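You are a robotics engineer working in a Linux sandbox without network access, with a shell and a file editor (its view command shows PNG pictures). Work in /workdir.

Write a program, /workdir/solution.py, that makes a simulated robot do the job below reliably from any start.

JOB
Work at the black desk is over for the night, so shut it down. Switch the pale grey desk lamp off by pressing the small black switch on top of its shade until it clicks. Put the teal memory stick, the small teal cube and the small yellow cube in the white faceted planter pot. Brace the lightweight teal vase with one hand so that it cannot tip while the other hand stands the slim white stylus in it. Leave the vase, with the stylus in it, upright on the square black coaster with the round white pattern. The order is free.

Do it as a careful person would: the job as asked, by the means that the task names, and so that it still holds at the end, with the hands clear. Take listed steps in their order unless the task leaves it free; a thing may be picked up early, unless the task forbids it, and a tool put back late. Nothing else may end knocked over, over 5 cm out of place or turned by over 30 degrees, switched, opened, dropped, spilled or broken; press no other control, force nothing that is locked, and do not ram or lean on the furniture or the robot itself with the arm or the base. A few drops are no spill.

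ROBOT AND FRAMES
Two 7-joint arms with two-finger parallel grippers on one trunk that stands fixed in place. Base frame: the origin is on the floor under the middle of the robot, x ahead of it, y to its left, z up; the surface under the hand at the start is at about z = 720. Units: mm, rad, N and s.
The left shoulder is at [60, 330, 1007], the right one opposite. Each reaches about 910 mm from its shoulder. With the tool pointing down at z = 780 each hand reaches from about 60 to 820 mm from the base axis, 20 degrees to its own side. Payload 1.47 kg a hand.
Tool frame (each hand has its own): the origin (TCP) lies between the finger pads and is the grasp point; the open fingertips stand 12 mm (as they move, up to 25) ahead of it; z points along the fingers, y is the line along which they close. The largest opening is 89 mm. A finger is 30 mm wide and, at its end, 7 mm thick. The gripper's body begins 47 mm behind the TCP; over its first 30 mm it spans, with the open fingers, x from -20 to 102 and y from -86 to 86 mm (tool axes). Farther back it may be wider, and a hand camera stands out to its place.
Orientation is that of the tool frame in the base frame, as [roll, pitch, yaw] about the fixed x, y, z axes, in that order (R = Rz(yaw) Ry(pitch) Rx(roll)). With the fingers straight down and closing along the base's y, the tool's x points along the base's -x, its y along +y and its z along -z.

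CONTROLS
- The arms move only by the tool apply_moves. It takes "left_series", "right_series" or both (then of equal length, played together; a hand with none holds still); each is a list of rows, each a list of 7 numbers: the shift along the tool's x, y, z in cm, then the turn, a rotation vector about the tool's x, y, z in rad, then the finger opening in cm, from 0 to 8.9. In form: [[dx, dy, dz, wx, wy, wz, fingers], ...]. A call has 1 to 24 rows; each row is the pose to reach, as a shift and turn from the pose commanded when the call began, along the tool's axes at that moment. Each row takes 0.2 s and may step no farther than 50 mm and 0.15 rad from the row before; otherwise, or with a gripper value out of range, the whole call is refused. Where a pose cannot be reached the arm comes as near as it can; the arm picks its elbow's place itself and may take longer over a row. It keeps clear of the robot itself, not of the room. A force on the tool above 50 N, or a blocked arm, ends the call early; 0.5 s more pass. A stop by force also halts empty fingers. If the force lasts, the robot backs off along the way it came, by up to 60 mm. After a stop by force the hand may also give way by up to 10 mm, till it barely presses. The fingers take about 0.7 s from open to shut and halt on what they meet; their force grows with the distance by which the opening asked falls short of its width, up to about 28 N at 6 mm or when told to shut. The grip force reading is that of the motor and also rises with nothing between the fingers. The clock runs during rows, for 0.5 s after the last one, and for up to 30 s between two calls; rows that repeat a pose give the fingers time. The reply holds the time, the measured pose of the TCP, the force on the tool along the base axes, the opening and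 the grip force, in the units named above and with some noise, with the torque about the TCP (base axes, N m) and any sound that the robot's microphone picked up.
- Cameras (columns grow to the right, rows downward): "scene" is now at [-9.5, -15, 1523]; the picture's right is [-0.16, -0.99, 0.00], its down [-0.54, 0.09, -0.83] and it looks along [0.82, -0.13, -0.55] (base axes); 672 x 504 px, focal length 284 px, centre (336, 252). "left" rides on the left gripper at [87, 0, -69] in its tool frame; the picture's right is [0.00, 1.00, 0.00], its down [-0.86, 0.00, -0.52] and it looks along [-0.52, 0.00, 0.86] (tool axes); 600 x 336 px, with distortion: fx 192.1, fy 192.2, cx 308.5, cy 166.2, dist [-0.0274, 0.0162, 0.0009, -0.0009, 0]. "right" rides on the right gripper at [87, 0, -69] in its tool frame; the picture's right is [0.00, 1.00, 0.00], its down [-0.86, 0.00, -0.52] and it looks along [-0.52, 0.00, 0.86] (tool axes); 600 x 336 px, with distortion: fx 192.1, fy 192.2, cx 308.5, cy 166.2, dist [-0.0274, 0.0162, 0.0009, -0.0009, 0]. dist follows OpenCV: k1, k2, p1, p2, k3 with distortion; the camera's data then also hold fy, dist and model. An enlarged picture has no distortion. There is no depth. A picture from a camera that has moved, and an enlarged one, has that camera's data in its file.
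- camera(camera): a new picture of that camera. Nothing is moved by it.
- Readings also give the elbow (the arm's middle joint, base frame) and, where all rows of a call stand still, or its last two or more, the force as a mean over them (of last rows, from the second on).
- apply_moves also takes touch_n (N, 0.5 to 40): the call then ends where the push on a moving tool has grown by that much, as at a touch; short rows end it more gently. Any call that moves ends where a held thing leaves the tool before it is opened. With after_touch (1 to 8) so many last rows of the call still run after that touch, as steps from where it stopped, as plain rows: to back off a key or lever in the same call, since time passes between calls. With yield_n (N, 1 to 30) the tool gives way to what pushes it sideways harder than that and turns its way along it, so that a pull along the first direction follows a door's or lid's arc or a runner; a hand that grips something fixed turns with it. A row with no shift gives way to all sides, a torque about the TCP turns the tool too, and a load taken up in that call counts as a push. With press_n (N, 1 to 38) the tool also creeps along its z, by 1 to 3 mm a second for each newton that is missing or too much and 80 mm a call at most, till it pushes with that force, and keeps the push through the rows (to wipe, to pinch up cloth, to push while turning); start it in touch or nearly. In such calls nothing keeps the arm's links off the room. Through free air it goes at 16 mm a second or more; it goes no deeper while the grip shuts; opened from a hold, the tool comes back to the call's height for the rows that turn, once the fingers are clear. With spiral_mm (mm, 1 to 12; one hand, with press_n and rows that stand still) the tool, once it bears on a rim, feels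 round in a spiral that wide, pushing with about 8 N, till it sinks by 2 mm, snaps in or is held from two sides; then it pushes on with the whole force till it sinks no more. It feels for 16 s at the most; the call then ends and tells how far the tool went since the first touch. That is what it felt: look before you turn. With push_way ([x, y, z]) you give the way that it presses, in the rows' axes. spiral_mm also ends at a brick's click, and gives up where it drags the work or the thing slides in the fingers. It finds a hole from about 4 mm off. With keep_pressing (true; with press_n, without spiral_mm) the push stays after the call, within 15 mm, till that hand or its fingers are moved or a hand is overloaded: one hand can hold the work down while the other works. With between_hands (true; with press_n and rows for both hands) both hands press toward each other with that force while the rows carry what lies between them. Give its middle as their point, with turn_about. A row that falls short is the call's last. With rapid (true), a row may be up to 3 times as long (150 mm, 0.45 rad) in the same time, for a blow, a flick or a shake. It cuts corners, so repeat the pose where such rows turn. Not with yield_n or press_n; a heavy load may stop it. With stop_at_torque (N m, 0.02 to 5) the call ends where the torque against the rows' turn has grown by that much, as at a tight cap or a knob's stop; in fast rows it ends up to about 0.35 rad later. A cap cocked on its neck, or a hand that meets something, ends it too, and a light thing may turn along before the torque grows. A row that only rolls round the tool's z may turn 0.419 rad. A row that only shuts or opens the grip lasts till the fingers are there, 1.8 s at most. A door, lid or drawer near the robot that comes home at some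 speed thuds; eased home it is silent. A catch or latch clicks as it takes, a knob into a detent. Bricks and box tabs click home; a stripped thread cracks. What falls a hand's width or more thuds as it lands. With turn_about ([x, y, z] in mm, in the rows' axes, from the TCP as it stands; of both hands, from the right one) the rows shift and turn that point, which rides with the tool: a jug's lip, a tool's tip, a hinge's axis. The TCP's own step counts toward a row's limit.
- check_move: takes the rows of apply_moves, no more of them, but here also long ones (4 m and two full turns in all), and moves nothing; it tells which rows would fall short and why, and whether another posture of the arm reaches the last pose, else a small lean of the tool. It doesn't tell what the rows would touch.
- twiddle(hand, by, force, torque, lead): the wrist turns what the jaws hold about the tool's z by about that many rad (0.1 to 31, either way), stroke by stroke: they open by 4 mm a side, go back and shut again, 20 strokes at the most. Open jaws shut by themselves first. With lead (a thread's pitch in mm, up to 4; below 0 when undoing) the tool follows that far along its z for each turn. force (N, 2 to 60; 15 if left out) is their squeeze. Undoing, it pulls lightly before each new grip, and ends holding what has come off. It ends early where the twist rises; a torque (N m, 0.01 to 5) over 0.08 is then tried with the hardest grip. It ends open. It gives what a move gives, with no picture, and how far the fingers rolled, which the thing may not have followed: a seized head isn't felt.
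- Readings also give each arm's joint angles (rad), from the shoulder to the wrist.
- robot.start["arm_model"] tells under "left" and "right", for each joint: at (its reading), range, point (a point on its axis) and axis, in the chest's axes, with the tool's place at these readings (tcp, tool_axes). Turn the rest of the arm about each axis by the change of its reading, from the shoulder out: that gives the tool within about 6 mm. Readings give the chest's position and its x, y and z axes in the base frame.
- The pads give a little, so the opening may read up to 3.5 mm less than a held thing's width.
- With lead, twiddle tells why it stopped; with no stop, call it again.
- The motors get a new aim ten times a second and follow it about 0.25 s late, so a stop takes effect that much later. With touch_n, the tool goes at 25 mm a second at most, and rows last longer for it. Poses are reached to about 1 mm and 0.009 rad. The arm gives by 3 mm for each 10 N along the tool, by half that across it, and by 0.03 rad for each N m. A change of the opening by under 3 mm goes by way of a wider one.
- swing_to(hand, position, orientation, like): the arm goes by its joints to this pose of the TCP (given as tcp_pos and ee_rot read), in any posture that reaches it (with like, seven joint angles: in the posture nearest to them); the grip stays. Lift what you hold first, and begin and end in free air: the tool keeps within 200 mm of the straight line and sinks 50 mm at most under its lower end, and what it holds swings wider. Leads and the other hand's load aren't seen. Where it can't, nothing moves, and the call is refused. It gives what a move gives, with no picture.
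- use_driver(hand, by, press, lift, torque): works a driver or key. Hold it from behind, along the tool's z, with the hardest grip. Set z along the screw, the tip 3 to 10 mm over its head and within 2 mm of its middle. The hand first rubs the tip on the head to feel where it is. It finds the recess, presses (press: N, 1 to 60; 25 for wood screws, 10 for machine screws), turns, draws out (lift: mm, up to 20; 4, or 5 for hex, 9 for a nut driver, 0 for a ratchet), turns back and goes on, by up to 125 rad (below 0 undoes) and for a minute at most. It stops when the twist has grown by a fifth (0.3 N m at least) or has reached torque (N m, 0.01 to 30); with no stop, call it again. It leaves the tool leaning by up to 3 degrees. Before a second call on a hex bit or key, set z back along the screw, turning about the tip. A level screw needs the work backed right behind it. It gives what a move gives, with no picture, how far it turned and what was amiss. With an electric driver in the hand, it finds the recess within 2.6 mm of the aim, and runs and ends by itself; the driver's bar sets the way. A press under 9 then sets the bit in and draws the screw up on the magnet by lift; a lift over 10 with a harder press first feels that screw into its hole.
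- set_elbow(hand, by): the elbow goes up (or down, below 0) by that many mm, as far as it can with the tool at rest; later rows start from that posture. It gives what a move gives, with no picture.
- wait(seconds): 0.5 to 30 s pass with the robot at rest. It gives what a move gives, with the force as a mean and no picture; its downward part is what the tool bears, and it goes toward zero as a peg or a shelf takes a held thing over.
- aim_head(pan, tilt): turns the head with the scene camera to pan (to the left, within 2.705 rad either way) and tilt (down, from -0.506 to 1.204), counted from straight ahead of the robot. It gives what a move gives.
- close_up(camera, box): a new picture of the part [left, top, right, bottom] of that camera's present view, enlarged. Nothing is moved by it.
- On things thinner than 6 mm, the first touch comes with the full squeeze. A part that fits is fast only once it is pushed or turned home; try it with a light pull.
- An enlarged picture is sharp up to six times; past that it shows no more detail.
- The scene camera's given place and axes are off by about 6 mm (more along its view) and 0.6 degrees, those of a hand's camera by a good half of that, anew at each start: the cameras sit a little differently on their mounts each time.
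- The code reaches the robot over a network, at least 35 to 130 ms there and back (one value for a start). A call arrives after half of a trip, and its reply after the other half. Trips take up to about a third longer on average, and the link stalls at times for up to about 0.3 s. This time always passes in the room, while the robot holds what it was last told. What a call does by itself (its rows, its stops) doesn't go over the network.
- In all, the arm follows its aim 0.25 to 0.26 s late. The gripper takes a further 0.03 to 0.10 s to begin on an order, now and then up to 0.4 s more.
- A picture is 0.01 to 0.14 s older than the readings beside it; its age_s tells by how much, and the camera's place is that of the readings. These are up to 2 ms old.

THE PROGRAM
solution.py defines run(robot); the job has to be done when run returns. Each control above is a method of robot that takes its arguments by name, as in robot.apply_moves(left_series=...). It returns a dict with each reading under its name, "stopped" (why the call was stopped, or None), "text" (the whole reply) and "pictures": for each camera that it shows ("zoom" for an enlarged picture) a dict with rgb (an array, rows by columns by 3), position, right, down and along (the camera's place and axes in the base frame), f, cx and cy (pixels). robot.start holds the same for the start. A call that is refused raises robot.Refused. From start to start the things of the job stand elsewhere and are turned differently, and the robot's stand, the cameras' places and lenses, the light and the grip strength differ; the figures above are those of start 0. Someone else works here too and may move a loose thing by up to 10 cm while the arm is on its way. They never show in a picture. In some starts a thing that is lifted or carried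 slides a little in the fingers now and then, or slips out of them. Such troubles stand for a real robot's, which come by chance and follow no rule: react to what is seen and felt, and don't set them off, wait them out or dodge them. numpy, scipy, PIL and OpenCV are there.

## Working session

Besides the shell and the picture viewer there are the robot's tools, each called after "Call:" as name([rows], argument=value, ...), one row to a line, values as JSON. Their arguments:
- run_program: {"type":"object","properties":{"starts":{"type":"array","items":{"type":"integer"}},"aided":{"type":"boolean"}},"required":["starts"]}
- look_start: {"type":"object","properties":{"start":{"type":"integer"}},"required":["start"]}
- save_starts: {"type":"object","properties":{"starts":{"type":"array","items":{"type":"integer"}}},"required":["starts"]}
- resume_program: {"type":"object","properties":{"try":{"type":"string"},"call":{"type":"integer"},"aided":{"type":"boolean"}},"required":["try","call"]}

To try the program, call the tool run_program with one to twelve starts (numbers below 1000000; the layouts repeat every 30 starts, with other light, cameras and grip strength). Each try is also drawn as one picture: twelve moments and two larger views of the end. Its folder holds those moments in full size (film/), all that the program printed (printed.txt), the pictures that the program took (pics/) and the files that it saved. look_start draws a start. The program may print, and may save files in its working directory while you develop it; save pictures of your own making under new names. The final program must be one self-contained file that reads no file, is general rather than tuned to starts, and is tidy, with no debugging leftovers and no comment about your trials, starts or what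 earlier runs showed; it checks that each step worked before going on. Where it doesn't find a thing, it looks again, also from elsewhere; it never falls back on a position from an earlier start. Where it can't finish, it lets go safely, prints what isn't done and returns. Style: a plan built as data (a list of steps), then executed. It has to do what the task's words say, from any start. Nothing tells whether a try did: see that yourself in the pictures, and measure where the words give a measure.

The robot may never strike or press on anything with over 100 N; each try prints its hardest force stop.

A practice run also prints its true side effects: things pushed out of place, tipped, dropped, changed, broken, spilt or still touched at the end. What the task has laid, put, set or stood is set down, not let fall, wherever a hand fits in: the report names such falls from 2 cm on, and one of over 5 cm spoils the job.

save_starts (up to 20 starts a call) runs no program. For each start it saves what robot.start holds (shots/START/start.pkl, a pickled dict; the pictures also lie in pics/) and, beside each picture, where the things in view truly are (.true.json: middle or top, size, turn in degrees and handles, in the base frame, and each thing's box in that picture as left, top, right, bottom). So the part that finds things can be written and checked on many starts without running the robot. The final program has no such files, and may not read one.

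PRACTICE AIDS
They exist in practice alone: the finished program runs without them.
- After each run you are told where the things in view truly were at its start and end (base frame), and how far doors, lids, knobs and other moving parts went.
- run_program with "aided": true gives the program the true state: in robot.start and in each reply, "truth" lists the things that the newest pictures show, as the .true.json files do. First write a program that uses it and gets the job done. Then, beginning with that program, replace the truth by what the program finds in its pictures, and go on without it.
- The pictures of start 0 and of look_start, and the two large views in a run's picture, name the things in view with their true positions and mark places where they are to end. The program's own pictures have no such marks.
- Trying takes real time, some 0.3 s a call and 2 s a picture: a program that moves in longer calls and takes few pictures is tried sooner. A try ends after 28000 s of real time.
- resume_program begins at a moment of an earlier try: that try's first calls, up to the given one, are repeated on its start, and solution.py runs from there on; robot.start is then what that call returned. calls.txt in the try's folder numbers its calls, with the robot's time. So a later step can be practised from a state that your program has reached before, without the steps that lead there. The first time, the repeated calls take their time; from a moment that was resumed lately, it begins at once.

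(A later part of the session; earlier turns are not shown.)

```bash
cd /workdir && cat src/60_skills.py src/70_plan.py
```

```text
# ---------------------------------------------------------------- handling

# How a small thing is pinched: its width, how high the fingertips stay, how far from its middle, at which leans.
Pinch = namedtuple("Pinch", "width above aside leans")
PINCHES = {
    "teal cube": Pinch(CUBE_EDGE, 10.0, 0.0, (0, -12, 12, -24, 24, -36, 36)),
    "yellow cube": Pinch(CUBE_EDGE, 10.0, 0.0, (0, -12, 12, -24, 24, -36, 36)),
    "memory stick": Pinch(18.0, 0.0, 0.0, (0, -10, 10, -20, 20)),
    "stylus": Pinch(2 * STYLUS_RADIUS, 0.0, 61.0, (-12, 0, -20)),
}
PAD_HALF = 15.0
TRAVEL_OPENING = 55.0
CARRY_GRIP, BRACE_GRIP = 104.0, 96.0
FACINGS = np.radians(np.arange(-180, 180, 20))
VASE_SKIN = np.array([r * heading(a) + z * UP for z, r in VASE_PROFILE for a in FACINGS])


def best_of_each(options):
    """The best option for each way, best first."""
    best = {}
    for option in options:
        best.setdefault(option.index, option)
    return list(best.values())


class Worker(Watcher):
    """The handling that the job is made of. Anything that goes amiss raises Setback."""

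    def approach(self, hand, name, plan):
        """Goes to the start of the best way to a thing, and looks at the thing again from there.

        plan(thing) gives the ways, their costs and the space to judge them in. Gives the way, fitted to the look."""
        for _ in range(4):
            before = self.things[name]
            ways, costs, work = plan(before)
            planned = np.array(ways[self.reach(hand, ways, costs, work)])
            way = self.spot(hand, name).change_since(before) @ planned
            distance, angle = span(planned[1], way[1])
            if distance < 18 and angle < 0.25:
                return way
        raise Setback(f"the {name} is never where it was last seen")

    def feel_to(self, hand, goal, pace=2.5):
        """Creeps towards the goal and stops at a touch; tells whether it touched."""
        stopped = self.glide(hand, goal, pace=pace, touch_n=3.0)["stopped"]
        if self.held[hand]:
            self.check_hold(hand)
        return bool(stopped)

    def take(self, hand, name, least, most):
        """Shuts the fingers on a thing whose width has to lie between least and most."""
        if not least < self.grip(hand, 0) < most:
            raise Setback(f"the {hand} fingers missed the {name}")
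        self.held[hand] = Hold(name, np.linalg.inv(self.tool(hand)) @ self.things[name].frame, least * 0.8)

    def check_hold(self, hand):
        if self.width(hand) < self.held[hand].least:
            raise Setback(f"the {self.held[hand].name} slipped out of the {hand} hand")

    def let_go(self, hand, spare):
        self.grip(hand, self.width(hand) + spare)
        self.held[hand] = self.loads[hand] = None

    def park(self, hand):
        """Takes the hand up and out of the head's view of the work."""
        self.openings[hand] = TRAVEL_OPENING
        side, work = (1 if hand == "left" else -1), self.space(hand)
        work.soft += [rod(self.head.position, point, 5) for point in carry(self.desk_frame, WORK_AREA)]
        ways = [[grasp(np.array([x, side * y, z]), facing, lean)]
                for x, y, z in ((330, 330, 1230), (330, 330, 1050), (200, 500, 1280), (150, 650, 1280))
                for facing in FACINGS[::2] for lean in (-0.6, 0.0, 0.6)]
        self.reach(hand, ways, work=work)

    # ---- the lamp

    def switch_lamp_off(self):
        switch, axis = self.find_switch(), self.desk_frame[:3, :3] @ SWITCH_AXIS
        ways = []
        for facing in math.atan2(axis[1], axis[0]) + np.radians([-40, -30, -20, -10, 0, 10]):
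            along = unit(heading(facing) - axis * (heading(facing) @ axis))
            axes = np.column_stack([-axis, np.cross(axis, along), along]) @ about((0, 1, 0), radians(-4))
            on_it = pose(axes, switch - axes @ (-PAD_HALF, 0, 16))
            ways.append([shifted(on_it, -30 * axis), shifted(on_it, -7 * axis), shifted(on_it, 9 * axis)])
        self.openings["right"] = 0.0
        clear, near, deep = ways[self.reach("right", ways, work=self.space("right", 1.0, without=["lamp cap"]))]
        before = self.lamp_glow()
        self.move("right", near, pace=10)
        for force in (2.5, 2.0, 2.0):
            reply = self.glide("right", deep, pace=0.8, touch_n=force)
            if "click" in reply["text"] or not reply["stopped"]:
                break
        self.glide("right", shifted(self.tool("right"), -10 * axis), pace=3)
        self.move("right", clear, pace=10)
        if self.lamp_glow() > 0.88 * before:
            raise Setback("the lamp's light has not gone out")
        self.lamp_off = True

    def find_switch(self):
        """Sights the switch with the right hand's camera from two sides."""
        guess, sightings = carry(self.desk_frame, SWITCH_PLACE), []
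        ahead = math.atan2(self.desk_frame[1, 0], self.desk_frame[0, 0])
        self.openings["right"] = WIDE_OPEN
        for facing, distance in ((-15, 120), (35, 85), (10, 100), (-25, 85)):
            ways = [[grasp(guess, ahead + radians(facing + turn), radians(lean), distance)]
                    for turn in (-8, 0, 8) for lean in (75, 85, 95)]
            self.reach("right", ways)
            sightings += self.sight_switch(guess)
            switch = meeting_point(sightings)
            if switch is not None:
                self.align_desk(switch)
                return switch
        raise Setback("the lamp's switch is not to be seen")

    # ---- small things

    def finger_room(self, name, tool):
        """The widest fair opening for pinching a thing at this pose, and the gap that it leaves to its neighbours."""
        near = [solid for other, thing in self.things.items() if other != name for solid in thing.solids()]
        for spare in (18, 13, 9, 6):
            balls = finger_balls(PINCHES[name].width + spare)
            gap = (gap_to(near, carry(tool, balls[:, :3])) - balls[:, 3]).min()
            if gap > 2:
                break
        return PINCHES[name].width + spare, gap

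    def pinch_ways(self, thing):
        pinch, sides, ways, costs = PINCHES[thing.name], KINDS[thing.name].sides, [], []
        for side, lean in itertools.product(range(sides), np.radians(pinch.leans)):
            facing = thing.yaw + side * 2 * math.pi / sides
            tip = thing.foot + pinch.aside * heading(facing) + UP * (pinch.above + PAD_HALF * abs(math.sin(lean)))
            tool = grasp(tip, facing, lean, tip_reach(pinch.width))
            opening, gap = self.finger_room(thing.name, tool)
            bump = gap_to(self.in_room(UNEVEN), tip) < 18 and not pinch.above
            ways.append([backed(tool, 75), backed(tool, 30), tool, shifted(tool, 35 * UP)])
            costs.append(5 * abs(lean - radians(pinch.leans[0])) + (pinch.width + 18 - opening) / 8
                         + max(2 - gap, 0) + 1.5 * bump)
        flat = [name for name in self.things if name not in ("planter", "vase")]
        return ways, costs, self.space("right", pinch.width + 18, without=flat)

    def pick(self, name):
        """Pinches a small thing with the right hand and lifts it."""
        pinch = PINCHES[name]
        self.openings["right"] = TRAVEL_OPENING
        _, above, tool, lifted = self.approach("right", name, self.pinch_ways)
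        self.openings["right"], _ = self.finger_room(name, tool)
        self.move("right", above, backed(tool, 16), pace=15)
        if self.feel_to("right", tool if pinch.above else shifted(tool, -2 * UP)):
            if self.tool("right")[2, 3] > tool[2, 3] + 11 - pinch.above / 2:
                raise Setback(f"the fingers came down on something beside the {name}")
            self.glide("right", shifted(self.tool("right"), 1.2 * UP))
        self.take("right", name, pinch.width - 4.5, pinch.width * 1.45)
        solid = KINDS[name].solids[0].moved(self.held["right"].frame)
        reach = solid.rotation[:, 0] * (solid.half[0] - solid.half[1])
        self.loads["right"] = beads(solid.half[1] + 1, solid.middle - reach, solid.middle + reach)
        del self.things[name]
        self.move("right", lifted, pace=12)
        self.check_hold("right")

    def planter_ways(self, planter):
        """The held thing's ways into the planter: from a look at it, over the mouth, down as far as fingers go."""
        hold, ways, costs = self.held["right"], [], []
        middle = carry(hold.frame, KINDS[hold.name].solids[0].middle)
        held_lean = math.asin(hold.frame[0, 2])
        for facing, lean in itertools.product(FACINGS, np.radians([0, -6, 6, -12, 12])):
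            axes, depth = tool_axes(facing, lean), 45 - 45 * abs(lean)
            inside = pose(axes, planter.foot + UP * (PLANTER_HEIGHT - 14) - axes @ (middle[0], 0, tip_reach(20)))
            over = backed(inside, 36)
            ways.append([shifted(over, 14 * UP - 35 * heading(facing)), over, backed(inside, 14 - depth)])
            costs.append(5 * abs(lean) + 2 * abs(lean - held_lean))
        return ways, costs, self.space("right", self.width("right") + 8, without=["planter"])

    def stow(self, name):
        """Puts a small thing in the planter."""
        self.pick(name)
        for _ in range(3):
            view, over, deep = self.approach("right", "planter", self.planter_ways)
            shift = -self.slide_in_hand() * over[:3, 0]
            self.move("right", shifted(over, shift), pace=15)
            self.feel_to("right", shifted(deep, shift), pace=2.0)
            top = carry(self.tool("right") @ self.held["right"].frame, 2 * KINDS[name].solids[0].middle)
            if top[2] < DESK_Z + PLANTER_HEIGHT + 2:
                break
            self.move("right", over, pace=10)
        else:
            raise Setback(f"the {name} does not go into the planter")
        self.let_go("right", 7)
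        self.move("right", shifted(over, shift), backed(over, 8), view, pace=10)
        self.stowed.add(name)
        if not self.seen_in_planter(name):
            raise Setback(f"the {name} is not to be seen in the planter")

    # ---- the vase

    def vase_paths(self, start, goal):
        """The two best paths for the vase's foot, low over the desk and round whatever stands there, with costs."""
        solids, soft = self.obstacles(without=["vase"]), self.in_room(HANGING_LEAD)
        shares, paths = np.linspace(0, 1, 7)[:, None], []
        across = np.cross(UP, goal - start) / max(apart(goal, start), 1)
        for bow, height in itertools.product((0, -35, 35, -70, 70, -110, 110), (18, 35, 80)):
            path = start + shares * (goal - start) + bow * across * 4 * shares * (1 - shares) + UP * height
            skin = (path[1:-1, None] + VASE_SKIN).reshape(-1, 3)
            gap = min(gap_to(solids, skin).min() + 8, softened(gap_to(soft, skin).min() - 10))
            inside = carry(np.linalg.inv(self.desk_frame), path[1:-1])[:, :2].min()
            paths.append((tightness(gap, 0) + abs(bow) / 100 + height / 25 + max(35 - inside, 0) / 10, path))
        return sorted(paths, key=lambda path: path[0])[:2]

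    def carry_ways(self, vase, goal):
        """Whole ways to take the vase, carry it upright to the goal and leave it there."""
        leans = np.radians((56, 68, 80) if "stylus" in self.stowed else (30, 45, 60, 75))
        grips, work, ends = list(itertools.product(FACINGS, leans)), self.space("right", without=["vase"]), []
        for foot in (vase.foot, goal):
            tools = [grasp(foot + UP * CARRY_GRIP, facing, lean, 3) for facing, lean in grips]
            ends.append(best_of_each(self.rank("right", work, np.array([[backed(t, 75), t] for t in tools]), travel=0)))
        pairs = [(a.cost + b.cost + 0.6 * abs(turn), grips[a.index], turn) for a, b in itertools.product(*ends)
                 for turn in [wrapped(grips[b.index][0] - grips[a.index][0])] if grips[a.index][1] == grips[b.index][1]]
        pairs = sorted(pairs, key=lambda pair: pair[0])[:40]
        ways, costs = [], []
        for (cost, path), (_, (facing, lean), turn) in itertools.product(self.vase_paths(vase.foot, goal), pairs):
            facings = facing + turn * np.r_[0, np.linspace(0, 1, len(path)), 1]
            tools = [grasp(foot + UP * CARRY_GRIP, f, lean, 3) for foot, f in zip([vase.foot, *path, goal], facings)]
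            ways.append([backed(tools[0], 75), *tools, backed(tools[-1], 75)])
            costs.append(cost + 0.3 * abs(turn))
        if not ways:
            raise Setback("the right arm has no room to carry the vase")
        return ways, costs, work

    def take_vase(self, hand, tool):
        self.move(hand, backed(tool, 50), tool, pace=14)
        self.take(hand, "vase", 45, 82)

    def carry_vase(self, goal, onto=None):
        """Carries the vase with the right hand to the goal, which is looked at on the way if it is a thing."""
        self.openings["right"] = WIDE_OPEN
        _, tool, *path, down, _ = self.approach("right", "vase", lambda vase: self.carry_ways(vase, goal))
        self.take_vase("right", tool)
        foot = self.held["right"].frame[:3, 3]
        self.move("right", path[0], pace=8)
        if onto:
            far = max(sum(apart(carry(step, foot), goal) > 105 for step in path), 1)
            self.move("right", *path[:far], pace=20)
            path, seen = path[far:], self.spot("right", onto).foot
            if apart(seen, goal) > 20:
                raise Setback(f"the {onto} is not where it was")
            goal = at_height(seen, goal[2])
        miss = at_height(goal - carry(down, foot), 0)
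        self.move("right", *path[:-1], shifted(path[-1], miss), pace=20)
        self.set_down("right", shifted(down, miss))

    def set_down(self, hand, tool):
        """Lowers the held thing at this tool pose till it stands, lets go and draws back."""
        name, frame, _ = self.held[hand]
        self.feel_to(hand, shifted(tool, -6 * UP), pace=2.0)
        self.things[name] = Thing(name, at_height((self.tool(hand) @ frame)[:3, 3], DESK_Z))
        self.let_go(hand, WIDE_OPEN if name == "vase" else 14)
        self.move(hand, backed(self.tool(hand), 75), pace=15)

    def free_spots(self, radius, without):
        """Even places on the desk, near the robot, with so much room round them."""
        spots = carry(self.desk_frame, [(x, y, DESK_Z) for x in range(55, 270, 35) for y in range(75, 400, 35)])
        return spots[(gap_to(self.obstacles(without), spots) > radius) & (gap_to(self.in_room(UNEVEN), spots) > 36)]

    # ---- the stylus

    def brace_ways(self, foot):
        tools = [grasp(foot + UP * BRACE_GRIP, facing, lean, 3)
                 for facing in np.radians(np.arange(-120, 20, 20)) for lean in np.radians([78, 88])]
        return [[backed(tool, 75), tool] for tool in tools]

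    def standing_ways(self, foot, lean, tip):
        """Ways to lower a stylus, whose tip is at `tip` in the tool frame, from over the vase to its floor."""
        ways = []
        for facing in FACINGS:
            axes = tool_axes(facing, lean)
            down = pose(axes, foot + 3 * UP - axes @ tip)
            ways.append([shifted(down, UP * (VASE_HEIGHT + 25)), shifted(down, UP * 70), backed(down, 30), down])
        return ways

    def team_up(self, feet, costs, lean, tip):
        """The best way for the left hand to brace the vase at one of the places while the right lowers the stylus.

        Gives the cost, the place, the left hand's option and the right hand's way."""
        ways = {"left": np.array([self.brace_ways(foot) for foot in feet]),
                "right": np.array([self.standing_ways(foot, lean, tip) for foot in feet])}
        openings, options = {"left": WIDE_OPEN, "right": 30.0}, {}
        for hand, hand_ways in ways.items():
            work = self.space(hand, openings[hand], ["vase", "stylus"], [self.arms[OTHER[hand]].home])
            work.load = None
            options[hand] = best_of_each(self.rank(hand, work, hand_ways.reshape(-1, *hand_ways.shape[2:]), travel=0.2))
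        teams = []
        for left, right in itertools.product(options["left"], options["right"]):
            (place, i), (right_place, j) = divmod(left.index, ways["left"].shape[1]), divmod(right.index, len(FACINGS))
            if place == right_place:
                normal, sight = ways["right"][place, j, 0, :3, 1], ways["left"][place, i, 0, :3, 2]
                if abs(normal @ sight) > 0.55:
                    teams.append((costs[place] + left.cost + right.cost, place, left, right, ways["right"][place, j]))
        best = None
        for cost, place, left, right, way in sorted(teams, key=lambda team: team[0])[:150]:
            gap = ball_gaps(*self.arms["left"].balls(np.array([left.first, left.last]), WIDE_OPEN),
                            *self.arms["right"].balls(np.array([right.first, right.last]), 30.0)).min()
            cost += tightness(gap, 0)
            if gap > LEAST_GAP and (best is None or cost < best[0]):
                best = cost, feet[place], left, way
        if best is None:
            raise Setback("the hands have no room to work together at the vase")
        return best

    def bring_vase_to_hand(self):
        """Moves the vase, unless both hands can work well where it stands."""
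        here, lean = self.things["vase"].foot, radians(PINCHES["stylus"].leans[0])
        feet = np.vstack([here, self.free_spots(62, without=["vase"])])
        ends = [way[2][:3, 3] for way in self.pinch_ways(self.things["stylus"])[0]]
        costs = [3.0 * (apart(foot, here) > 0) + apart(foot, here) / 300
                 + max(150 - max(apart(foot, end) for end in ends), 0) / 20 for foot in feet]
        tip = tool_axes(0, lean).T @ (-STYLUS_HALF - PINCHES["stylus"].aside, 0, 0) + (0, 0, tip_reach(9))
        _, foot, _, _ = self.team_up(feet, costs, math.pi / 2 + lean, tip)
        if apart(foot, here) > 0:
            self.carry_vase(foot)
            self.spot("right", "vase")

    def stand_stylus(self):
        """Stands the stylus in the vase with the right hand while the left braces the vase."""
        self.bring_vase_to_hand()
        self.pick("stylus")
        frame = self.held["right"].frame
        down = frame[:3, 0] * -np.sign(frame[0, 0])
        tip, lean = carry(frame, STYLUS_RADIUS * UP) + STYLUS_HALF * down, math.acos(down[2])
        _, _, left, way = self.team_up([self.things["vase"].foot], [0.0], lean, tip)
        work = self.space("right", 30.0, without=["vase"], other_at=[left.first, left.last])
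        work.load = None
        self.reach("right", [way], work=work)
        postures = [self.joints("right")]
        for step in way[1:]:
            postures.append(self.arms["right"].solve(postures[-1][None], step, 8)[0][0])
        self.openings["left"] = WIDE_OPEN
        _, brace = self.approach("left", "vase", lambda vase: self.bracing(vase, way[0][:3, 1], postures))
        if apart(self.things["vase"].foot, carry(way[0], tip)) > 25:
            raise Setback("the vase is not where it was")
        self.take_vase("left", brace)
        self.lower_stylus(tip, down)
        self.let_go("right", 20)
        self.stowed.add("stylus")
        self.move("right", backed(self.tool("right"), 40), pace=10)
        self.let_go("left", WIDE_OPEN)
        self.move("left", backed(self.tool("left"), 75), pace=15)
        if not self.seen_in_vase("left"):
            raise Setback("the stylus is not to be seen in the vase")
        self.park("left")

    def bracing(self, vase, normal, postures):
        """Ways to brace the vase from which the camera sees how the stylus hangs; `normal` is across its swing."""
        ways = self.brace_ways(vase.foot)
        costs = [20 * max(0.55 - abs(normal @ way[0][:3, 2]), 0) for way in ways]
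        work = self.space("left", without=["vase"])
        middles, radii = self.arms["right"].balls(np.array(postures), 30.0)
        work.other_balls = middles.reshape(-1, 3), np.tile(radii, len(postures))
        return ways, costs, work

    def lower_stylus(self, tip, down):
        """Aims the stylus at the vase's mouth by the left camera, and lowers it to the vase's floor."""
        for _ in range(4):
            mouth, tip, down = self.sight_stylus(tip, down)
            tool = self.tool("right")
            over = shifted(tool, mouth + 14 * UP - carry(tool, tip))
            self.move("right", over, pace=8)
            if apart(carry(tool, tip), mouth) > 12:
                continue
            if not self.feel_to("right", shifted(over, -34 * UP), pace=3.0):
                break
            self.move("right", shifted(over, 12 * UP), pace=8)
        else:
            raise Setback("the stylus does not find the vase's mouth")
        floor = shifted(over, -UP * (VASE_HEIGHT + 14))
        if not self.feel_to("right", shifted(floor, 14 * UP), pace=5.0):
            self.feel_to("right", shifted(floor, -2 * UP), pace=1.5)

    def put_vase_on_coaster(self):
        self.carry_vase(at_height(self.things["coaster"].foot, DESK_Z + COASTER_HEIGHT), onto="coaster")


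# ---------------------------------------------------------------- the plan

def run(robot):
    worker = Worker(robot)
    worker.find_desk()
    worker.switch_lamp_off()
    worker.park("right")
    worker.survey()
    for name in ("teal cube", "yellow cube", "memory stick"):
        worker.stow(name)
    worker.stand_stylus()
    worker.put_vase_on_coaster()
    worker.park("right")
    worker.survey()
```

```bash
cd /workdir && cat dev/p_log.py dev/p_truth.py dev/fake.py dev/offline.py dev/util.py
```

```text
# ---- logging (practice only)
import time as _time, json as _json
_call0=Body.call
def _call(self,name,**k):
    t=_time.time(); think=t-getattr(self,'_t',t)
    try: r=_call0(self,name,**k)
    except Setback as e:
        print('   !',e); raise
    self.n=getattr(self,'n',0)+1; self._t=_time.time()
    h=k.get('hand') or ('left' if 'left_series' in k else 'right')
    std=('time','left_','right_','chest','head pan',"right joints allow","left joints allow","stopped in")
    extra=[l[:100] for l in r['text'].split('\n') if l and not l.startswith(std)]
    if name in('swing_to','apply_moves','wait','set_elbow'):
        print(f"  [{self.n}] t={r.get('time')} ({think:.0f}+{_time.time()-t:.0f}s) {name[:5]} {h[0]}{len(k.get(h+'_series',[]))} {np.round(r[h+'_tcp_pos'],1).tolist()} F={r.get(h+'_mean force',r[h+'_ft_force'])} w={r[h+'_opening']} q={np.round(r[h+'_joint angles'],1).tolist()}", (r['stopped'] or '')[:110], extra or '')
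    else:
        self.pic=getattr(self,'pic',0)+bool(r.get('pictures'))
        print(f"  [{self.n}] {name} {k.get('camera','')} pic {self.pic}")
    seen={}
    for t in r.get('truth',[]):
        if t['name'] in ('memory stick','printed planter','printed vase','stylus','coaster','test cube'):
            key=t['name']+('2' if t['name'] in seen else ''); seen[key]=t['centre']
    was=getattr(self,'_was',{})
    if 'test cube2' not in seen: seen.pop('test cube',None)
    held=[x.name for x in getattr(self,'held',{}).values() if x]
    for key,c in seen.items():
        if key in was and math.dist(c,was[key])>2.5 and not any(n.split()[-1] in key for n in held): print('      MOVED',key,was[key],'->',c)
    self._was={**was,**seen}
    return r
Body.call=_call
def _note(self,*what):
    keep={kk:(v.tolist() if hasattr(v,'tolist') else v) for kk,v in self.readings.items() if kk not in('pictures','arm_model','text')}
    keep.update(what=what,pic=getattr(self,'pic',0),desk=self.desk_frame.tolist(),cubes=getattr(self,'_cubes',None),stowed=sorted(self.stowed),
        things={n:[*t.foot,t.yaw] for n,t in self.things.items()},held={h:x and [x.name,x.frame.tolist()] for h,x in self.held.items()})
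    open('state.jsonl','a').write(_json.dumps(keep)+'\n')
Body.note=_note
for _n in ('switch_lamp_off','stow','pick','carry_vase','stand_stylus','lower_stylus','park','set_aside','recover'):
    if hasattr(Worker,_n):
        def _w(self,*a,_f=getattr(Worker,_n),_n=_n,**k):
            print('==',_n,*[np.round(x) if isinstance(x,np.ndarray) else x for x in a]); return _f(self,*a,**k)
        setattr(Worker,_n,_w)

# ---- truth-backed sight (practice only)
import sys as _sys
_TN={'memory stick':'memory stick','printed planter':'planter','printed vase':'vase','stylus':'stylus','coaster':'coaster'}
def _truth(self):
    out={}; cubes=[t for t in self.readings.get('truth',[]) if t['name']=='test cube']
    for t in self.readings.get('truth',[]):
        if t['name'] in _TN: out[_TN[t['name']]]=t
    if not hasattr(self,'_cubes'):
        v=self.head; y=[]
        for t in cubes:
            u,w=v.pixels(t['centre']).astype(int); c=v.rgb[w-5:w+6,u-5:u+6]; y.append((c[...,0]-c[...,1]).mean())
        self._cubes=['teal cube','yellow cube'] if y[0]<y[1] else ['yellow cube','teal cube']; print('cubes',self._cubes)
    if len(cubes)==2: out.update(zip(self._cubes,cubes))
    self._last={**getattr(self,'_last',{}),**out}
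    return self._last
def _thing(self,name):
    t=_truth(self)[name]; return Thing(name,at_height(t['centre'],DESK_Z),radians(t['yaw']))
def _spot(self,hand,name):
    self.call('camera',camera=hand); self.note('spot',hand,name)
    for n in ('vase','planter',name):
        if n in self.things and not (self.held['right'] and self.held['right'].name==n): self.things[n]=_thing(self,n)
    return self.things[name]
def _survey(self):
    pts=carry(self.desk_frame,np.vstack([WORK_AREA,WORK_AREA+UP*60]))
    self.call('close_up',camera='scene',box=self.head.box(pts)); self.note('survey')
    T=_truth(self); self.things={}
    for n in KINDS:
        if n in T:
            home={'stylus':'vase'}.get(n,'planter')
            if n in PINCHES and apart(T[n]['centre'],T[home]['centre'])<35: self.stowed.add(n)
            else: self.things[n]=_thing(self,n); self.stowed.discard(n)
def _desk(self):
    T={t['name']:t for t in self.readings['truth']}; _truth(self)
    if 'masking tape roll' in T:
        t=T['masking tape roll']; R=about(UP,radians(t['yaw']+90)); self.desk_frame=pose(R,t['centre']-R@[525,-615,1080])@pose(np.eye(3),[280,-395,0])
    else: self.desk_frame=pose(np.eye(3),[280,-595,0])
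    print('desk',self.desk_frame[:3,3])
def _sight_switch(self,guess):
    v=View(self.call('camera',camera='right')['pictures'].get('right') or self.robot.start['pictures']['right']); self.note('switch')
    p=carry(self.tool('right'),(87,0,-69)); return [(p,unit(carry(self.desk_frame,SWITCH_PLACE)-p))]
def _glow(self):
    self.call('camera',camera='right'); self.note('glow'); self._g=getattr(self,'_g',1)*0.5; return self._g
def _seen_in(self,name):
    self.call('camera',camera='right'); self.note('inplanter',name); T=_truth(self); print('    ',T[name],T['planter']['centre']); return apart(T[name]['centre'],T['planter']['centre'])<32
def _seen_vase(self,hand):
    self.call('camera',camera=hand); self.note('invase',hand); T=_truth(self); print('    ',T['stylus'],T['vase']); return apart(T['stylus']['centre'],T['vase']['centre'])<20
def _sight_stylus(self,tip,down):
    self.call('camera',camera='left'); self.note('hanging',tip.tolist(),down.tolist()); T=_truth(self)
    c=carry(np.linalg.inv(self.tool('right')),T['stylus']['centre']); c[1]=0
    grip=tip-down*(STYLUS_HALF+PINCHES['stylus'].aside); d=unit(c-grip); t=c+d*STYLUS_HALF
    print('    ',T['stylus'],'tip',tip.round(1),'->',t.round(1))
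    return at_height(T['vase']['centre'],DESK_Z+VASE_HEIGHT),t,d
def _slide(self):
    h=self.held['right']; c=carry(np.linalg.inv(self.tool('right')),_truth(self)[h.name]['centre']); m=carry(h.frame,KINDS[h.name].solids[0].middle)
    print('     in hand',c.round(1),'thought',m.round(1),_truth(self)[h.name]['tilt']); return (c-m)[0] if h.name=='memory stick' else 0.0
Watcher.spot=_spot; Watcher.survey=_survey; Watcher.find_desk=_desk; Watcher.sight_switch=_sight_switch; Watcher.align_desk=lambda s,p:None
Watcher.lamp_glow=_glow; Watcher.seen_in_planter=_seen_in; Watcher.seen_in_vase=_seen_vase; Watcher.sight_stylus=_sight_stylus; Watcher.slide_in_hand=_slide
"A kinematic stand-in for the robot, to try plans offline."
import pickle,json,numpy as np,time
from scipy.spatial.transform import Rotation
WID={'test cube':21,'memory stick':17,'stylus':8,'printed vase':62}
class Fake:
    class Refused(Exception): pass
    def __init__(s,start,S,verbose=True):
        s.start=pickle.load(open(f'/workdir/shots/{start%30}/start.pkl','rb')); s.S=S; s.v=verbose
        s.arms={h:S['Arm'](h,s.start) for h in ('left','right')}; s.t=0; s.n=0; s.hold={'left':None,'right':None}; s.hook=None; s.swings=0
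        s.T=json.load(open(f'/workdir/shots/{start%30}/pics/000_scene.true.json'))['things']
        for c in ('right','left'):
            s.T+=[t for t in json.load(open(f'/workdir/shots/{start%30}/pics/000_{c}.true.json'))['things'] if t['name'] not in [u['name'] for u in s.T]]
        s.start['truth']=json.loads(json.dumps(s.T)); s.r=dict(s.start)
    def _set(s,h,q):
        T=s.arms[h].tool_poses(q[None])[0]
        s.r[h+'_joint angles']=list(q); s.r[h+'_tcp_pos']=list(T[:3,3]); s.r[h+'_ee_rot']=list(Rotation.from_matrix(T[:3,:3]).as_euler('xyz'))
        if s.hold[h]:
            for t,c in s.hold[h]: t['centre']=list(T[:3,:3]@c+T[:3,3])
        if s.hook: s.hook(h,q)
    def _rep(s,**k): s.n+=1; return dict(s.r,stopped=None,text='click' if 0 else '',pictures=k.get('p',{}),time=round(s.t,1),truth=json.loads(json.dumps(s.T)))
    def swing_to(s,hand,position,orientation,like):
        d=np.abs(np.array(like)-s.r[hand+'_joint angles']).max(); s.t+=.6+d*1.2; s.swings+=1
        s._set(hand,np.array(like)); return s._rep()
    def apply_moves(s,**k):
        for h in s.arms:
            rows=k.get(h+'_series')
            if not rows: continue
            q=np.array(s.r[h+'_joint angles']);T0=s.arms[h].tool_poses(q[None])[0]; s.t+=.5+.2*len(rows); prev=np.zeros(6)
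            for row in rows:
                assert np.linalg.norm(np.array(row[:3])-prev[:3])<=5 and (Rotation.from_rotvec(prev[3:]).inv()*Rotation.from_rotvec(row[3:6])).magnitude()<=.15,'row too long'; prev=np.array(row[:6])
                T=T0@s.S['pose'](Rotation.from_rotvec(row[3:6]).as_matrix(),np.array(row[:3])*10)
                q,ok=s.arms[h].solve(q[None],T,8);q=q[0]
                if not ok[0]: print('  FALLS SHORT',h,np.round(T[:3,3]),q.round(2))
                if not s.hold[h]: s.r[h+'_opening']=row[6]*10
                elif row[6]>0: s.hold[h]=None; s.r[h+'_opening']=row[6]*10
                s._set(h,q)
            if rows[-1][6]==0 and not s.hold[h] and len(rows)==1:
                c=[(np.linalg.norm((T[:3,3]-t['centre'])[:2])-(60 if t['name']=='stylus' else 0),i) for i,t in enumerate(s.T) if t['name'] in WID and abs(T[2,3]-t['centre'][2])<60]
                c=[(abs(d),i) for d,i in c if abs(d)<20]
                if c:
                    t=s.T[min(c)[1]]; ts=[t]+[u for u in s.T if t['name']=='printed vase' and u['name']=='stylus' and u['centre'][2]>770 and h=='right']
                    s.hold[h]=[(u,T[:3,:3].T@(u['centre']-T[:3,3])) for u in ts]; s.r[h+'_opening']=WID[t['name']]
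        return s._rep()
    def camera(s,camera): return s._rep(p={camera:s.start['pictures'][camera]})
    def __getattr__(s,n):
        return lambda **k: s._rep()
def load():
    S={}; exec(compile(open('/workdir/solution.py').read(),'solution.py','exec'),S); return S
import sys,io,os,time,contextlib,traceback; sys.path.insert(0,'/workdir/dev'); os.chdir('/tmp')
from fake import *
S=load(); Body=S['Body']
rank0=Body.journey
def one(s,verbose):
    f=Fake(s,S); W=[]; init=S['Watcher'].__init__
    def i2(self,r): init(self,r); W.append(self)
    S['Watcher'].__init__=i2; low={}; stage=['']
    def hook(h,q):
        w=W[0]; old=w.readings; w.readings={**old,**f.r}
        sp=w.space(h,max(f.r[h+'_opening'],1),without=list(w.things)+['lamp cap','vase']); sp.load=None; soft=sp.soft; sp.soft=[]
        g=sp.clearance(q[None],True)[0]; m,r=w.arms[h].balls(q[None],f.r[h+'_opening']); lead=(S['gap_to'](soft,m)-r).min(); w.readings=old
        if g<8: print('   TIGHT',h,round(g),np.round(f.r[h+'_tcp_pos']))
        low['gap']=min(low.get('gap',99),g); low['lead']=min(low.get('lead',99),lead); low['strain']=max(low.get('strain',0),sp.strain(q[None])[0])
    f.hook=hook; out=io.StringIO(); t=time.time(); res='ok'
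    try:
        with contextlib.redirect_stdout(sys.stdout if verbose else out): S['run'](f)
    except Exception as e:
        res=repr(e)+' '+' '.join(x.name for x in traceback.extract_tb(e.__traceback__)[1:] if x.name!='_w')
        if verbose: traceback.print_exc()
    S['Watcher'].__init__=init; o=out.getvalue()
    print(s,res,'sim %.0f cpu %.0f calls %d swings %d'%(f.t,time.time()-t,f.n,f.swings),{k:round(float(v),1) for k,v in low.items()},'short',o.count('FALLS'),[l[14:] for l in o.split('\n') if l.startswith('== carry')][:-1],[l for l in o.split('\n') if l and l[0] not in ' =' and not l.startswith(('desk','cubes'))],flush=True)
    open(f'/tmp/off{s}.txt','w').write(o)
a=sys.argv[1:]; v='-v' in a
for s in [int(x) for x in a if x!='-v']: one(s,v)
import json,pickle,numpy as np,cv2
from PIL import Image
def loadpic(path):
    p=json.load(open(path[:-4]+'.json')); p['rgb']=np.array(Image.open(path).convert('RGB'))
    for k in ('position','right','down','along','dist'):
        if k in p: p[k]=np.array(p[k],float)
    return p
def proj(p,X):
    X=np.asarray(X,float)-p['position']
    z=X@p['along']; x=X@p['right']/z; y=X@p['down']/z
    if p.get('dist') is not None:
        k1,k2,p1,p2,k3=p['dist']; r2=x*x+y*y; g=1+k1*r2+k2*r2*r2
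        x,y=x*g+2*p1*x*y+p2*(r2+2*x*x),y*g+p1*(r2+2*y*y)+2*p2*x*y
    return np.stack([p['cx']+p['f']*x,p['cy']+p.get('fy',p['f'])*y],-1)
def ray(p,u,v):
    x=(u-p['cx'])/p['f'];y=(v-p['cy'])/p.get('fy',p['f'])
    if p.get('dist') is not None:
        x,y=cv2.undistortPoints(np.array([[[x,y]]],float),np.eye(3),p['dist'])[0,0]
    d=p['along']+x*p['right']+y*p['down']; return d/np.linalg.norm(d)
def onz(p,u,v,z):
    d=ray(p,u,v); return p['position']+d*(z-p['position'][2])/d[2]
def stand(s):
    "room->base rotation and shift"
    s%=30
    if s==14: return 0.,np.array([0,-200.,0])
    T=[t for c in ('scene','right','left') for t in json.load(open(f'/workdir/shots/{s}/pics/000_{c}.true.json'))['things'] if t['name']=='masking tape roll'][0]
    a=np.radians(T['yaw']+90)
    return a,np.array(T['centre'])-Rz(a)@[525,-615,1080]
def Rz(a): return np.array([[np.cos(a),-np.sin(a),0],[np.sin(a),np.cos(a),0],[0,0,1]])
def inroom(p,s):
    a,t=stand(s); R=Rz(a).T; q=dict(p); q['position']=R@(p['position']-t)
    for k in ('right','down','along'): q[k]=R@p[k]
    return q
def ortho(p,z,x0,x1,y0,y1,res=1.,grid=100):
    X,Y=np.meshgrid(np.arange(x1,x0,-res),np.arange(y1,y0,-res),indexing='ij')
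    uv=proj(p,np.stack([X,Y,X*0+z],-1)).astype(np.float32)
    im=cv2.remap(p['rgb'],uv[...,0]-.5,uv[...,1]-.5,cv2.INTER_CUBIC)
    if grid:
        for x in range(int(np.ceil(x0/grid))*grid,x1,grid):
            r=int((x1-x)/res); cv2.line(im,(0,r),(im.shape[1],r),(255,255,0),1); cv2.putText(im,str(x),(2,r-2),0,.4,(255,255,0))
        for y in range(int(np.ceil(y0/grid))*grid,y1,grid):
            c=int((y1-y)/res); cv2.line(im,(c,0),(c,im.shape[0]),(255,255,0),1); cv2.putText(im,str(y),(c+2,12),0,.4,(255,255,0))
    return im
def tri(rays):
    A=np.zeros((3,3));b=np.zeros(3)
    for o,d in rays:
        M=np.eye(3)-np.outer(d,d);A+=M;b+=M@o
    X=np.linalg.solve(A,b)
    return X,[np.linalg.norm(np.cross(X-o,d)) for o,d in rays]
```

```bash
cd /workdir && ls runs runs/008_start0/pics | head -80; cat mont.py; cat tab.py; python3 tab.py
```

```text
runs:
003_start0
004_start0
005_start0
006_start0
007_start0
008_start0
009_start0

runs/008_start0/pics:
000_left.json
000_left.png
000_right.json
000_right.png
000_scene.json
000_scene.png
004_right.json
004_right.png
006_right.json
006_right.png
009_right.json
009_right.png
015_right.json
015_right.png
018_zoom.json
018_zoom.png
020_right.json
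020_right.png
028_right.json
028_right.png
036_right.json
036_right.png
038_right.json
038_right.png
045_right.json
045_right.png
054_right.json
054_right.png
056_right.json
056_right.png
066_right.json
066_right.png
072_right.json
072_right.png
075_right.json
075_right.png
084_right.json
084_right.png
087_right.json
087_right.png
100_left.json
100_left.png
103_left.json
103_left.png
113_left.json
113_left.png
117_right.json
117_right.png
123_right.json
123_right.png
import sys
from PIL import Image, ImageDraw
def mont(files,out='pics/m.png',cols=3,w=None):
    ims=[Image.open(f).convert('RGB') for f in files]
    if w: ims=[i.resize((w,int(i.height*w/i.width)),Image.LANCZOS) for i in ims]
    W=max(i.width for i in ims);H=max(i.height for i in ims)
    cols=min(cols,len(ims))
    M=Image.new('RGB',(W*cols,H*((len(ims)+cols-1)//cols)))
    for k,(i,f) in enumerate(zip(ims,files)):
        ImageDraw.Draw(i).text((3,3),f.split('/')[-1],fill=(255,0,255))
        M.paste(i,(W*(k%cols),H*(k//cols)))
    M.save(out)
if __name__=='__main__':
    a=sys.argv[1:]; cols=3; w=None
    while a[0].startswith('-'):
        if a[0][1]=='c': cols=int(a[0][2:])
        if a[0][1]=='w': w=int(a[0][2:])
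        a=a[1:]
    mont(a,cols=cols,w=w)
import json,pickle,sys,glob,os
for s in sorted(int(x) for x in os.listdir('shots')):
    T={}
    for c in ('scene','right','left'):
        for t in json.load(open(f'shots/{s}/pics/000_{c}.true.json'))['things']:
            T[(t['name'],tuple(t.get('centre',t.get('top',[]))))]=t
    d=pickle.load(open(f'shots/{s}/start.pkl','rb'))
    print(s,'head',d['head pan, tilt'],'R',d['right_tcp_pos'],'cam',d['pictures']['scene']['position'], d['pictures']['scene']['f'],d['pictures']['right']['f'])
    print('   ',' | '.join(f"{k[0].split()[-1]} {[int(v) for v in k[1]]} y{int(t.get('yaw',999))}" for k,t in sorted(T.items())))
0 head [-0.161, 0.585] R [327.0, -329.8, 1229.3] cam [  -9.5  -15.  1523. ] 283.8 192.1
    coaster [640, -210, 722] y-90 | roll [525, -615, 1080] y-90 | stick [425, -111, 724] y-102 | box [398, -575, 1074] y-86 | planter [654, -98, 752] y104 | vase [551, -315, 780] y-164 | stylus [407, -230, 724] y81 | cube [302, -164, 731] y-117 | cube [539, -99, 731] y-95
1 head [-0.019, 0.67] R [327.2, -330.0, 1229.4] cam [ -11.4   -1.7 1515. ] 239.5 192.1
    coaster [590, -160, 722] y-90 | head [709, -545, 1331] y999 | laptop [603, 206, 949] y-102 | lid [708, 184, 1131] y999 | roll [475, -565, 1080] y-90 | stick [410, 7, 724] y-169 | box [348, -525, 1074] y-86 | planter [493, -87, 752] y86 | vase [405, -209, 780] y83 | stylus [296, -44, 724] y-171 | cube [273, -181, 731] y144 | cube [296, 39, 731] y56
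2 head [-0.04, 0.611] R [327.0, -329.9, 1229.3] cam [  -9.2   -3.7 1520.5] 275.3 192.1
    coaster [590, -160, 722] y-90 | head [709, -545, 1331] y999 | laptop [603, 206, 949] y-102 | lid [708, 184, 1131] y999 | roll [475, -565, 1080] y-90 | stick [309, -105, 724] y67 | box [348, -525, 1074] y-86 | planter [536, -49, 752] y-96 | vase [340, -306, 780] y-172 | stylus [404, -10, 724] y-98 | cube [353, 34, 731] y85 | cube [426, -157, 731] y168
3 head [-0.134, 0.59] R [327.0, -330.1, 1229.4] cam [  -9.3  -12.6 1522.5] 290.4 192.1
    coaster [624, -224, 722] y162 | roll [525, -615, 1080] y-90 | stick [346, -4, 724] y-132 | box [398, -575, 1074] y-86 | planter [696, -102, 752] y93 | vase [497, -325, 780] y-170 | stylus [321, -220, 724] y81 | cube [379, -99, 731] y-30 | cube [438, -146, 731] y-144
4 head [-0.258, 0.588] R [327.0, -329.9, 1229.5] cam [ -11.5  -23.9 1522.5] 257.6 192.1
    coaster [672, 3, 722] y175 | laptop [653, 256, 949] y-102 | roll [525, -515, 1080] y-90 | stick [314, -79, 724] y-63 | box [398, -475, 1074] y-86 | planter [563, -40, 752] y-78 | vase [467, -217, 780] y-17 | stylus [412, -65, 724] y92 | cube [311, 88, 731] y-170 | cube [599, 47, 731] y-21
5 head [-0.489, 0.6] R [327.0, -329.9, 1229.6] cam [ -19.7  -43.8 1521.5] 282.9 192.1
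    coaster [640, -210, 722] y-90 | roll [525, -615, 1080] y-90 | stick [358, -89, 724] y39 | box [398, -575, 1074] y-86 | planter [557, -100, 752] y-37 | vase [457, -283, 780] y31 | stylus [502, -211, 724] y-180 | cube [307, -151, 731] y168 | cube [313, -211, 731] y-51
6 head [-0.365, 0.597] R [327.1, -329.9, 1229.3] cam [ -14.8  -33.4 1521.9] 281.3 192.1
    coaster [640, -110, 722] y-90 | laptop [653, 256, 949] y-102 | roll [525, -515, 1080] y-90 | stick [413, 98, 724] y-15 | box [398, -475, 1074] y-86 | planter [521, -106, 752] y-93 | vase [510, -228, 780] y136 | stylus [338, -223, 729] y-86 | cube [348, 25, 733] y105 | cube [404, -140, 731] y-13
7 head [-0.208, 0.613] R [327.2, -329.9, 1229.6] cam [ -11.2  -19.2 1520.3] 261.5 192.1
    coaster [634, -33, 722] y170 | laptop [653, 256, 949] y-102 | roll [525, -515, 1080] y-90 | stick [348, -22, 724] y-22 | box [398, -475, 1074] y-86 | planter [489, -149, 752] y-162 | vase [392, -244, 780] y-124 | stylus [450, 32, 724] y94 | cube [293, 71, 731] y-56 | cube [355, -93, 731] y-28
8 head [-0.014, 0.621] R [327.1, -329.9, 1229.5] cam [-9.6000e+00 -1.3000e+00  1.5196e+03] 269.3 192.1
    coaster [640, -237, 722] y174 | laptop [653, 206, 949] y-102 | roll [525, -565, 1080] y-90 | stick [408, -46, 724] y-123 | box [398, -525, 1074] y-86 | planter [619, -120, 752] y96 | vase [316, -245, 780] y87 | stylus [302, -14, 724] y85 | cube [380, -141, 731] y-35 | cube [456, -210, 731] y135
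9 head [-0.286, 0.606] R [327.0, -330.1, 1229.3] cam [ -12.7  -26.3 1521.1] 259.9 192.1
    coaster [594, -214, 722] y-177 | head [709, -545, 1331] y999 | laptop [603, 206, 949] y-102 | lid [708, 184, 1131] y999 | roll [475, -565, 1080] y-90 | stick [339, -50, 724] y22 | box [348, -525, 1074] y-86 | planter [453, -74, 752] y-114 | vase [437, -230, 780] y-162 | stylus [288, -224, 724] y123 | cube [265, -61, 731] y37 | cube [407, 9, 731] y-49
10 head [-0.33, 0.595] R [327.0, -329.9, 1229.2] cam [ -13.7  -30.3 1522. ] 257.9 192.1
    coaster [640, -160, 722] y-90 | laptop [653, 206, 949] y-102 | roll [525, -565, 1080] y-90 | stick [312, 47, 724] y-84 | box [398, -525, 1074] y-86 | planter [475, -61, 752] y86 | vase [567, -289, 780] y-18 | stylus [394, -105, 724] y98 | cube [308, -133, 731] y4 | cube [350, 11, 731] y-109
11 head [-0.072, 0.602] R [327.0, -330.0, 1229.3] cam [  -9.1   -6.6 1521.3] 277.2 192.1
    coaster [640, -210, 722] y-90 | roll [525, -615, 1080] y-90 | stick [411, -137, 724] y-10 | box [398, -575, 1074] y-86 | planter [576, -93, 752] y-22 | vase [536, -319, 780] y-94 | stylus [326, -259, 724] y-131 | cube [331, -29, 731] y11 | cube [404, -33, 731] y76
12 head [-0.438, 0.572] R [327.1, -330.0, 1229.4] cam [ -16.7  -39.8 1524.1] 264.1 192.1
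    coaster [640, -110, 722] y-90 | laptop [653, 256, 949] y-102 | roll [525, -515, 1080] y-90 | stick [434, -10, 724] y-24 | box [398, -475, 1074] y-86 | planter [559, -8, 752] y-92 | vase [496, -170, 780] y117 | stylus [379, -259, 724] y31 | cube [355, -55, 731] y178 | cube [436, 75, 731] y-122
13 head [-0.143, 0.627] R [327.0, -330.0, 1229.5] cam [ -10.7  -13.2 1519. ] 265.1 192.1
    coaster [523, -51, 722] y23 | button [528, -680, 1089] y999 | head [709, -495, 1331] y999 | laptop [603, 256, 949] y-102 | lid [708, 234, 1131] y999 | roll [475, -515, 1080] y-90 | stick [409, 57, 724] y135 | box [348, -475, 1074] y-86 | planter [675, 0, 752] y5 | vase [532, -245, 780] y-53 | stylus [362, -211, 724] y111 | cube [249, -50, 731] y27 | cube [340, -15, 731] y133
14 head [-0.866, 0.628] R [327.0, -329.8, 1229.6] cam [ -42.3  -70.2 1518.9] 256.3 192.1
    coaster [640, -410, 722] y-90 | stick [405, -336, 724] y-171 | planter [578, -301, 752] y-167 | vase [471, -443, 780] y-14 | stylus [344, -490, 724] y-67 | cube [314, -96, 731] y65 | cube [432, -247, 731] y-88
15 head [-0.445, 0.602] R [327.0, -330.0, 1229.3] cam [ -17.9  -40.  1521.3] 264.6 192.1
    coaster [611, -243, 722] y86 | laptop [653, 206, 949] y-102 | roll [525, -565, 1080] y-90 | stick [366, 49, 724] y150 | box [398, -525, 1074] y-86 | planter [528, -75, 752] y-17 | vase [471, -288, 780] y21 | stylus [348, -192, 724] y-122 | cube [292, -48, 731] y-7 | cube [323, 2, 731] y-29
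16 head [0.0, 0.56] R [327.0, -330.2, 1229.3] cam [  -7.5    0.  1525.2] 288.9 192.1
    coaster [640, -160, 722] y-90 | laptop [653, 206, 949] y-102 | roll [525, -565, 1080] y-90 | stick [393, -138, 724] y78 | box [398, -525, 1074] y-86 | planter [561, -48, 752] y-129 | vase [621, -274, 780] y68 | stylus [416, -295, 724] y155 | cube [461, -108, 731] y113 | cube [463, 55, 731] y120
17 head [-0.183, 0.606] R [327.0, -330.0, 1229.4] cam [ -10.5  -17.  1521. ] 280.0 192.1
    coaster [698, 8, 722] y-90 | laptop [653, 256, 949] y-102 | roll [525, -515, 1080] y-90 | stick [439, -76, 724] y-170 | box [398, -475, 1074] y-86 | planter [437, -9, 752] y-102 | vase [482, -176, 780] y-109 | stylus [339, -89, 724] y109 | cube [342, 91, 731] y-26 | cube [622, -17, 731] y-99
18 head [-0.483, 0.653] R [326.9, -330.0, 1229.5] cam [ -21.1  -42.5 1516.6] 249.6 192.1
    coaster [553, -136, 722] y162 | head [709, -545, 1331] y999 | laptop [603, 206, 949] y-102 | lid [708, 184, 1131] y999 | roll [475, -565, 1080] y-90 | stick [282, -5, 724] y76 | box [348, -525, 1074] y-86 | planter [331, -95, 752] y90 | vase [510, -278, 780] y-78 | stylus [367, -271, 724] y-110 | cube [378, -35, 731] y-99 | cube [403, -78, 731] y5
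19 head [0.103, 0.599] R [326.9, -329.9, 1229.6] cam [  -9.2    9.5 1521.7] 284.0 192.1
    coaster [643, -65, 722] y-93 | laptop [653, 256, 949] y-102 | roll [525, -515, 1080] y-90 | stick [390, 66, 724] y43 | box [398, -475, 1074] y-86 | planter [465, -21, 752] y79 | vase [516, -174, 780] y-16 | stylus [374, -63, 724] y-75 | cube [335, 86, 731] y-75 | cube [542, -24, 731] y104
20 head [-0.08, 0.661] R [326.9, -330.0, 1229.3] cam [ -11.3   -7.3 1515.8] 244.8 192.1
    coaster [536, -115, 722] y-5 | head [709, -545, 1331] y999 | laptop [603, 206, 949] y-102 | lid [708, 184, 1131] y999 | roll [475, -565, 1080] y-90 | stick [247, -15, 724] y161 | box [348, -525, 1074] y-86 | planter [405, -69, 752] y-91 | vase [477, -309, 780] y-85 | stylus [315, -156, 724] y176 | cube [374, 11, 731] y-13 | cube [385, -213, 731] y-42
21 head [-0.148, 0.597] R [327.0, -330.1, 1229.6] cam [  -9.7  -13.9 1521.8] 273.9 192.1
    coaster [638, -156, 722] y-98 | roll [525, -615, 1080] y-90 | stick [411, -142, 724] y152 | box [398, -575, 1074] y-86 | planter [520, -150, 752] y-90 | vase [466, -278, 780] y112 | stylus [345, -170, 724] y99 | cube [350, -5, 731] y-121 | cube [412, 4, 731] y-143
22 head [-0.579, 0.607] R [327.0, -330.2, 1229.2] cam [ -24.2  -50.9 1520.8] 260.7 192.1
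    coaster [590, -260, 722] y-90 | head [748, -269, 1303] y999 | roll [475, -665, 1080] y-90 | stick [382, -222, 724] y-2 | box [348, -625, 1074] y-86 | planter [585, -146, 752] y-154 | vase [406, -316, 780] y-59 | stylus [330, -134, 724] y159 | cube [269, -219, 731] y26 | cube [519, -275, 731] y126
23 head [-0.311, 0.651] R [327.0, -330.1, 1229.6] cam [ -15.   -28.  1516.8] 238.6 192.1
    coaster [582, -234, 722] y93 | button [528, -680, 1089] y999 | head [709, -495, 1331] y999 | laptop [603, 256, 949] y-102 | lid [708, 234, 1131] y999 | roll [475, -515, 1080] y-90 | stick [360, 87, 724] y-8 | box [348, -475, 1074] y-86 | planter [497, 16, 752] y5 | vase [465, -234, 780] y-29 | stylus [323, -143, 724] y-115 | cube [256, 162, 731] y134 | cube [290, 51, 731] y-7
24 head [0.066, 0.611] R [327.1, -330.0, 1229.4] cam [  -9.3    6.1 1520.6] 261.6 192.1
    coaster [640, -160, 722] y-90 | laptop [653, 206, 949] y-102 | roll [525, -565, 1080] y-90 | stick [399, -77, 724] y-119 | box [398, -525, 1074] y-86 | planter [505, -124, 752] y-176 | vase [485, -261, 780] y-22 | stylus [323, -101, 724] y-76 | cube [457, -49, 731] y68 | cube [658, -52, 731] y-99
25 head [-0.524, 0.639] R [327.1, -330.0, 1229.4] cam [ -22.5  -46.  1517.9] 235.9 192.1
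    coaster [587, -207, 722] y-97 | head [709, -545, 1331] y999 | laptop [603, 206, 949] y-102 | lid [708, 184, 1131] y999 | roll [475, -565, 1080] y-90 | stick [344, -49, 724] y45 | box [348, -525, 1074] y-86 | planter [473, -175, 752] y110 | vase [341, -289, 780] y-41 | stylus [300, -120, 724] y173 | cube [256, 35, 731] y-88 | cube [591, -62, 731] y158
26 head [-0.415, 0.578] R [326.8, -329.9, 1229.5] cam [ -16.   -38.  1523.5] 257.2 192.1
    coaster [479, -173, 722] y77 | head [748, -219, 1303] y999 | laptop [603, 156, 949] y-102 | lid [708, 134, 1131] y999 | roll [475, -615, 1080] y-90 | stick [349, -197, 724] y-115 | box [348, -575, 1074] y-86 | planter [579, -344, 752] y131 | vase [460, -300, 780] y-90 | stylus [323, -370, 724] y-180 | cube [300, -191, 731] y159 | cube [476, -76, 731] y-162
27 head [-0.319, 0.641] R [326.9, -330.0, 1229.2] cam [ -14.9  -28.8 1517.7] 256.6 192.1
    coaster [569, -208, 722] y-96 | button [528, -680, 1089] y999 | head [709, -495, 1331] y999 | laptop [603, 256, 949] y-102 | lid [708, 234, 1131] y999 | roll [475, -515, 1080] y-90 | stick [397, 71, 724] y-149 | box [348, -475, 1074] y-86 | planter [416, -34, 752] y138 | vase [460, -200, 780] y-90 | stylus [323, -176, 724] y146 | cube [269, -12, 731] y-142 | cube [558, -17, 731] y88
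28 head [0.091, 0.672] R [327.1, -330.0, 1229.4] cam [ -11.8    8.2 1515. ] 238.6 192.1
    coaster [590, -160, 722] y-90 | head [709, -545, 1331] y999 | laptop [603, 206, 949] y-102 | lid [708, 184, 1131] y999 | roll [475, -565, 1080] y-90 | stick [394, -37, 724] y118 | box [348, -525, 1074] y-86 | planter [460, -151, 752] y-30 | vase [572, -264, 780] y89 | stylus [276, -145, 724] y-99 | cube [241, 145, 731] y80 | cube [401, 48, 731] y-48
29 head [-0.752, 0.541] R [186.2, -710.2, 1229.4] cam [ -32.6  -64.9 1526.9] 267.1 192.1
    coaster [650, -445, 722] y-130 | bed [283, -990, 1138] y999 | arm [302, -1041, 1334] y999 | button [101, -946, 1103] y999 | button [73, -974, 1103] y999 | button [140, -890, 1089] y999 | head [399, -887, 1331] y999 | roll [219, -735, 1080] y-135 | stick [495, -168, 724] y-31 | box [158, -617, 1074] y-131 | jug [-65, -854, 1165] y-135 | planter [517, -364, 752] y-170 | vase [368, -441, 780] y130 | stylus [377, -344, 724] y-135 | cube [406, -226, 731] y-8 | cube [496, -470, 731] y-54
```

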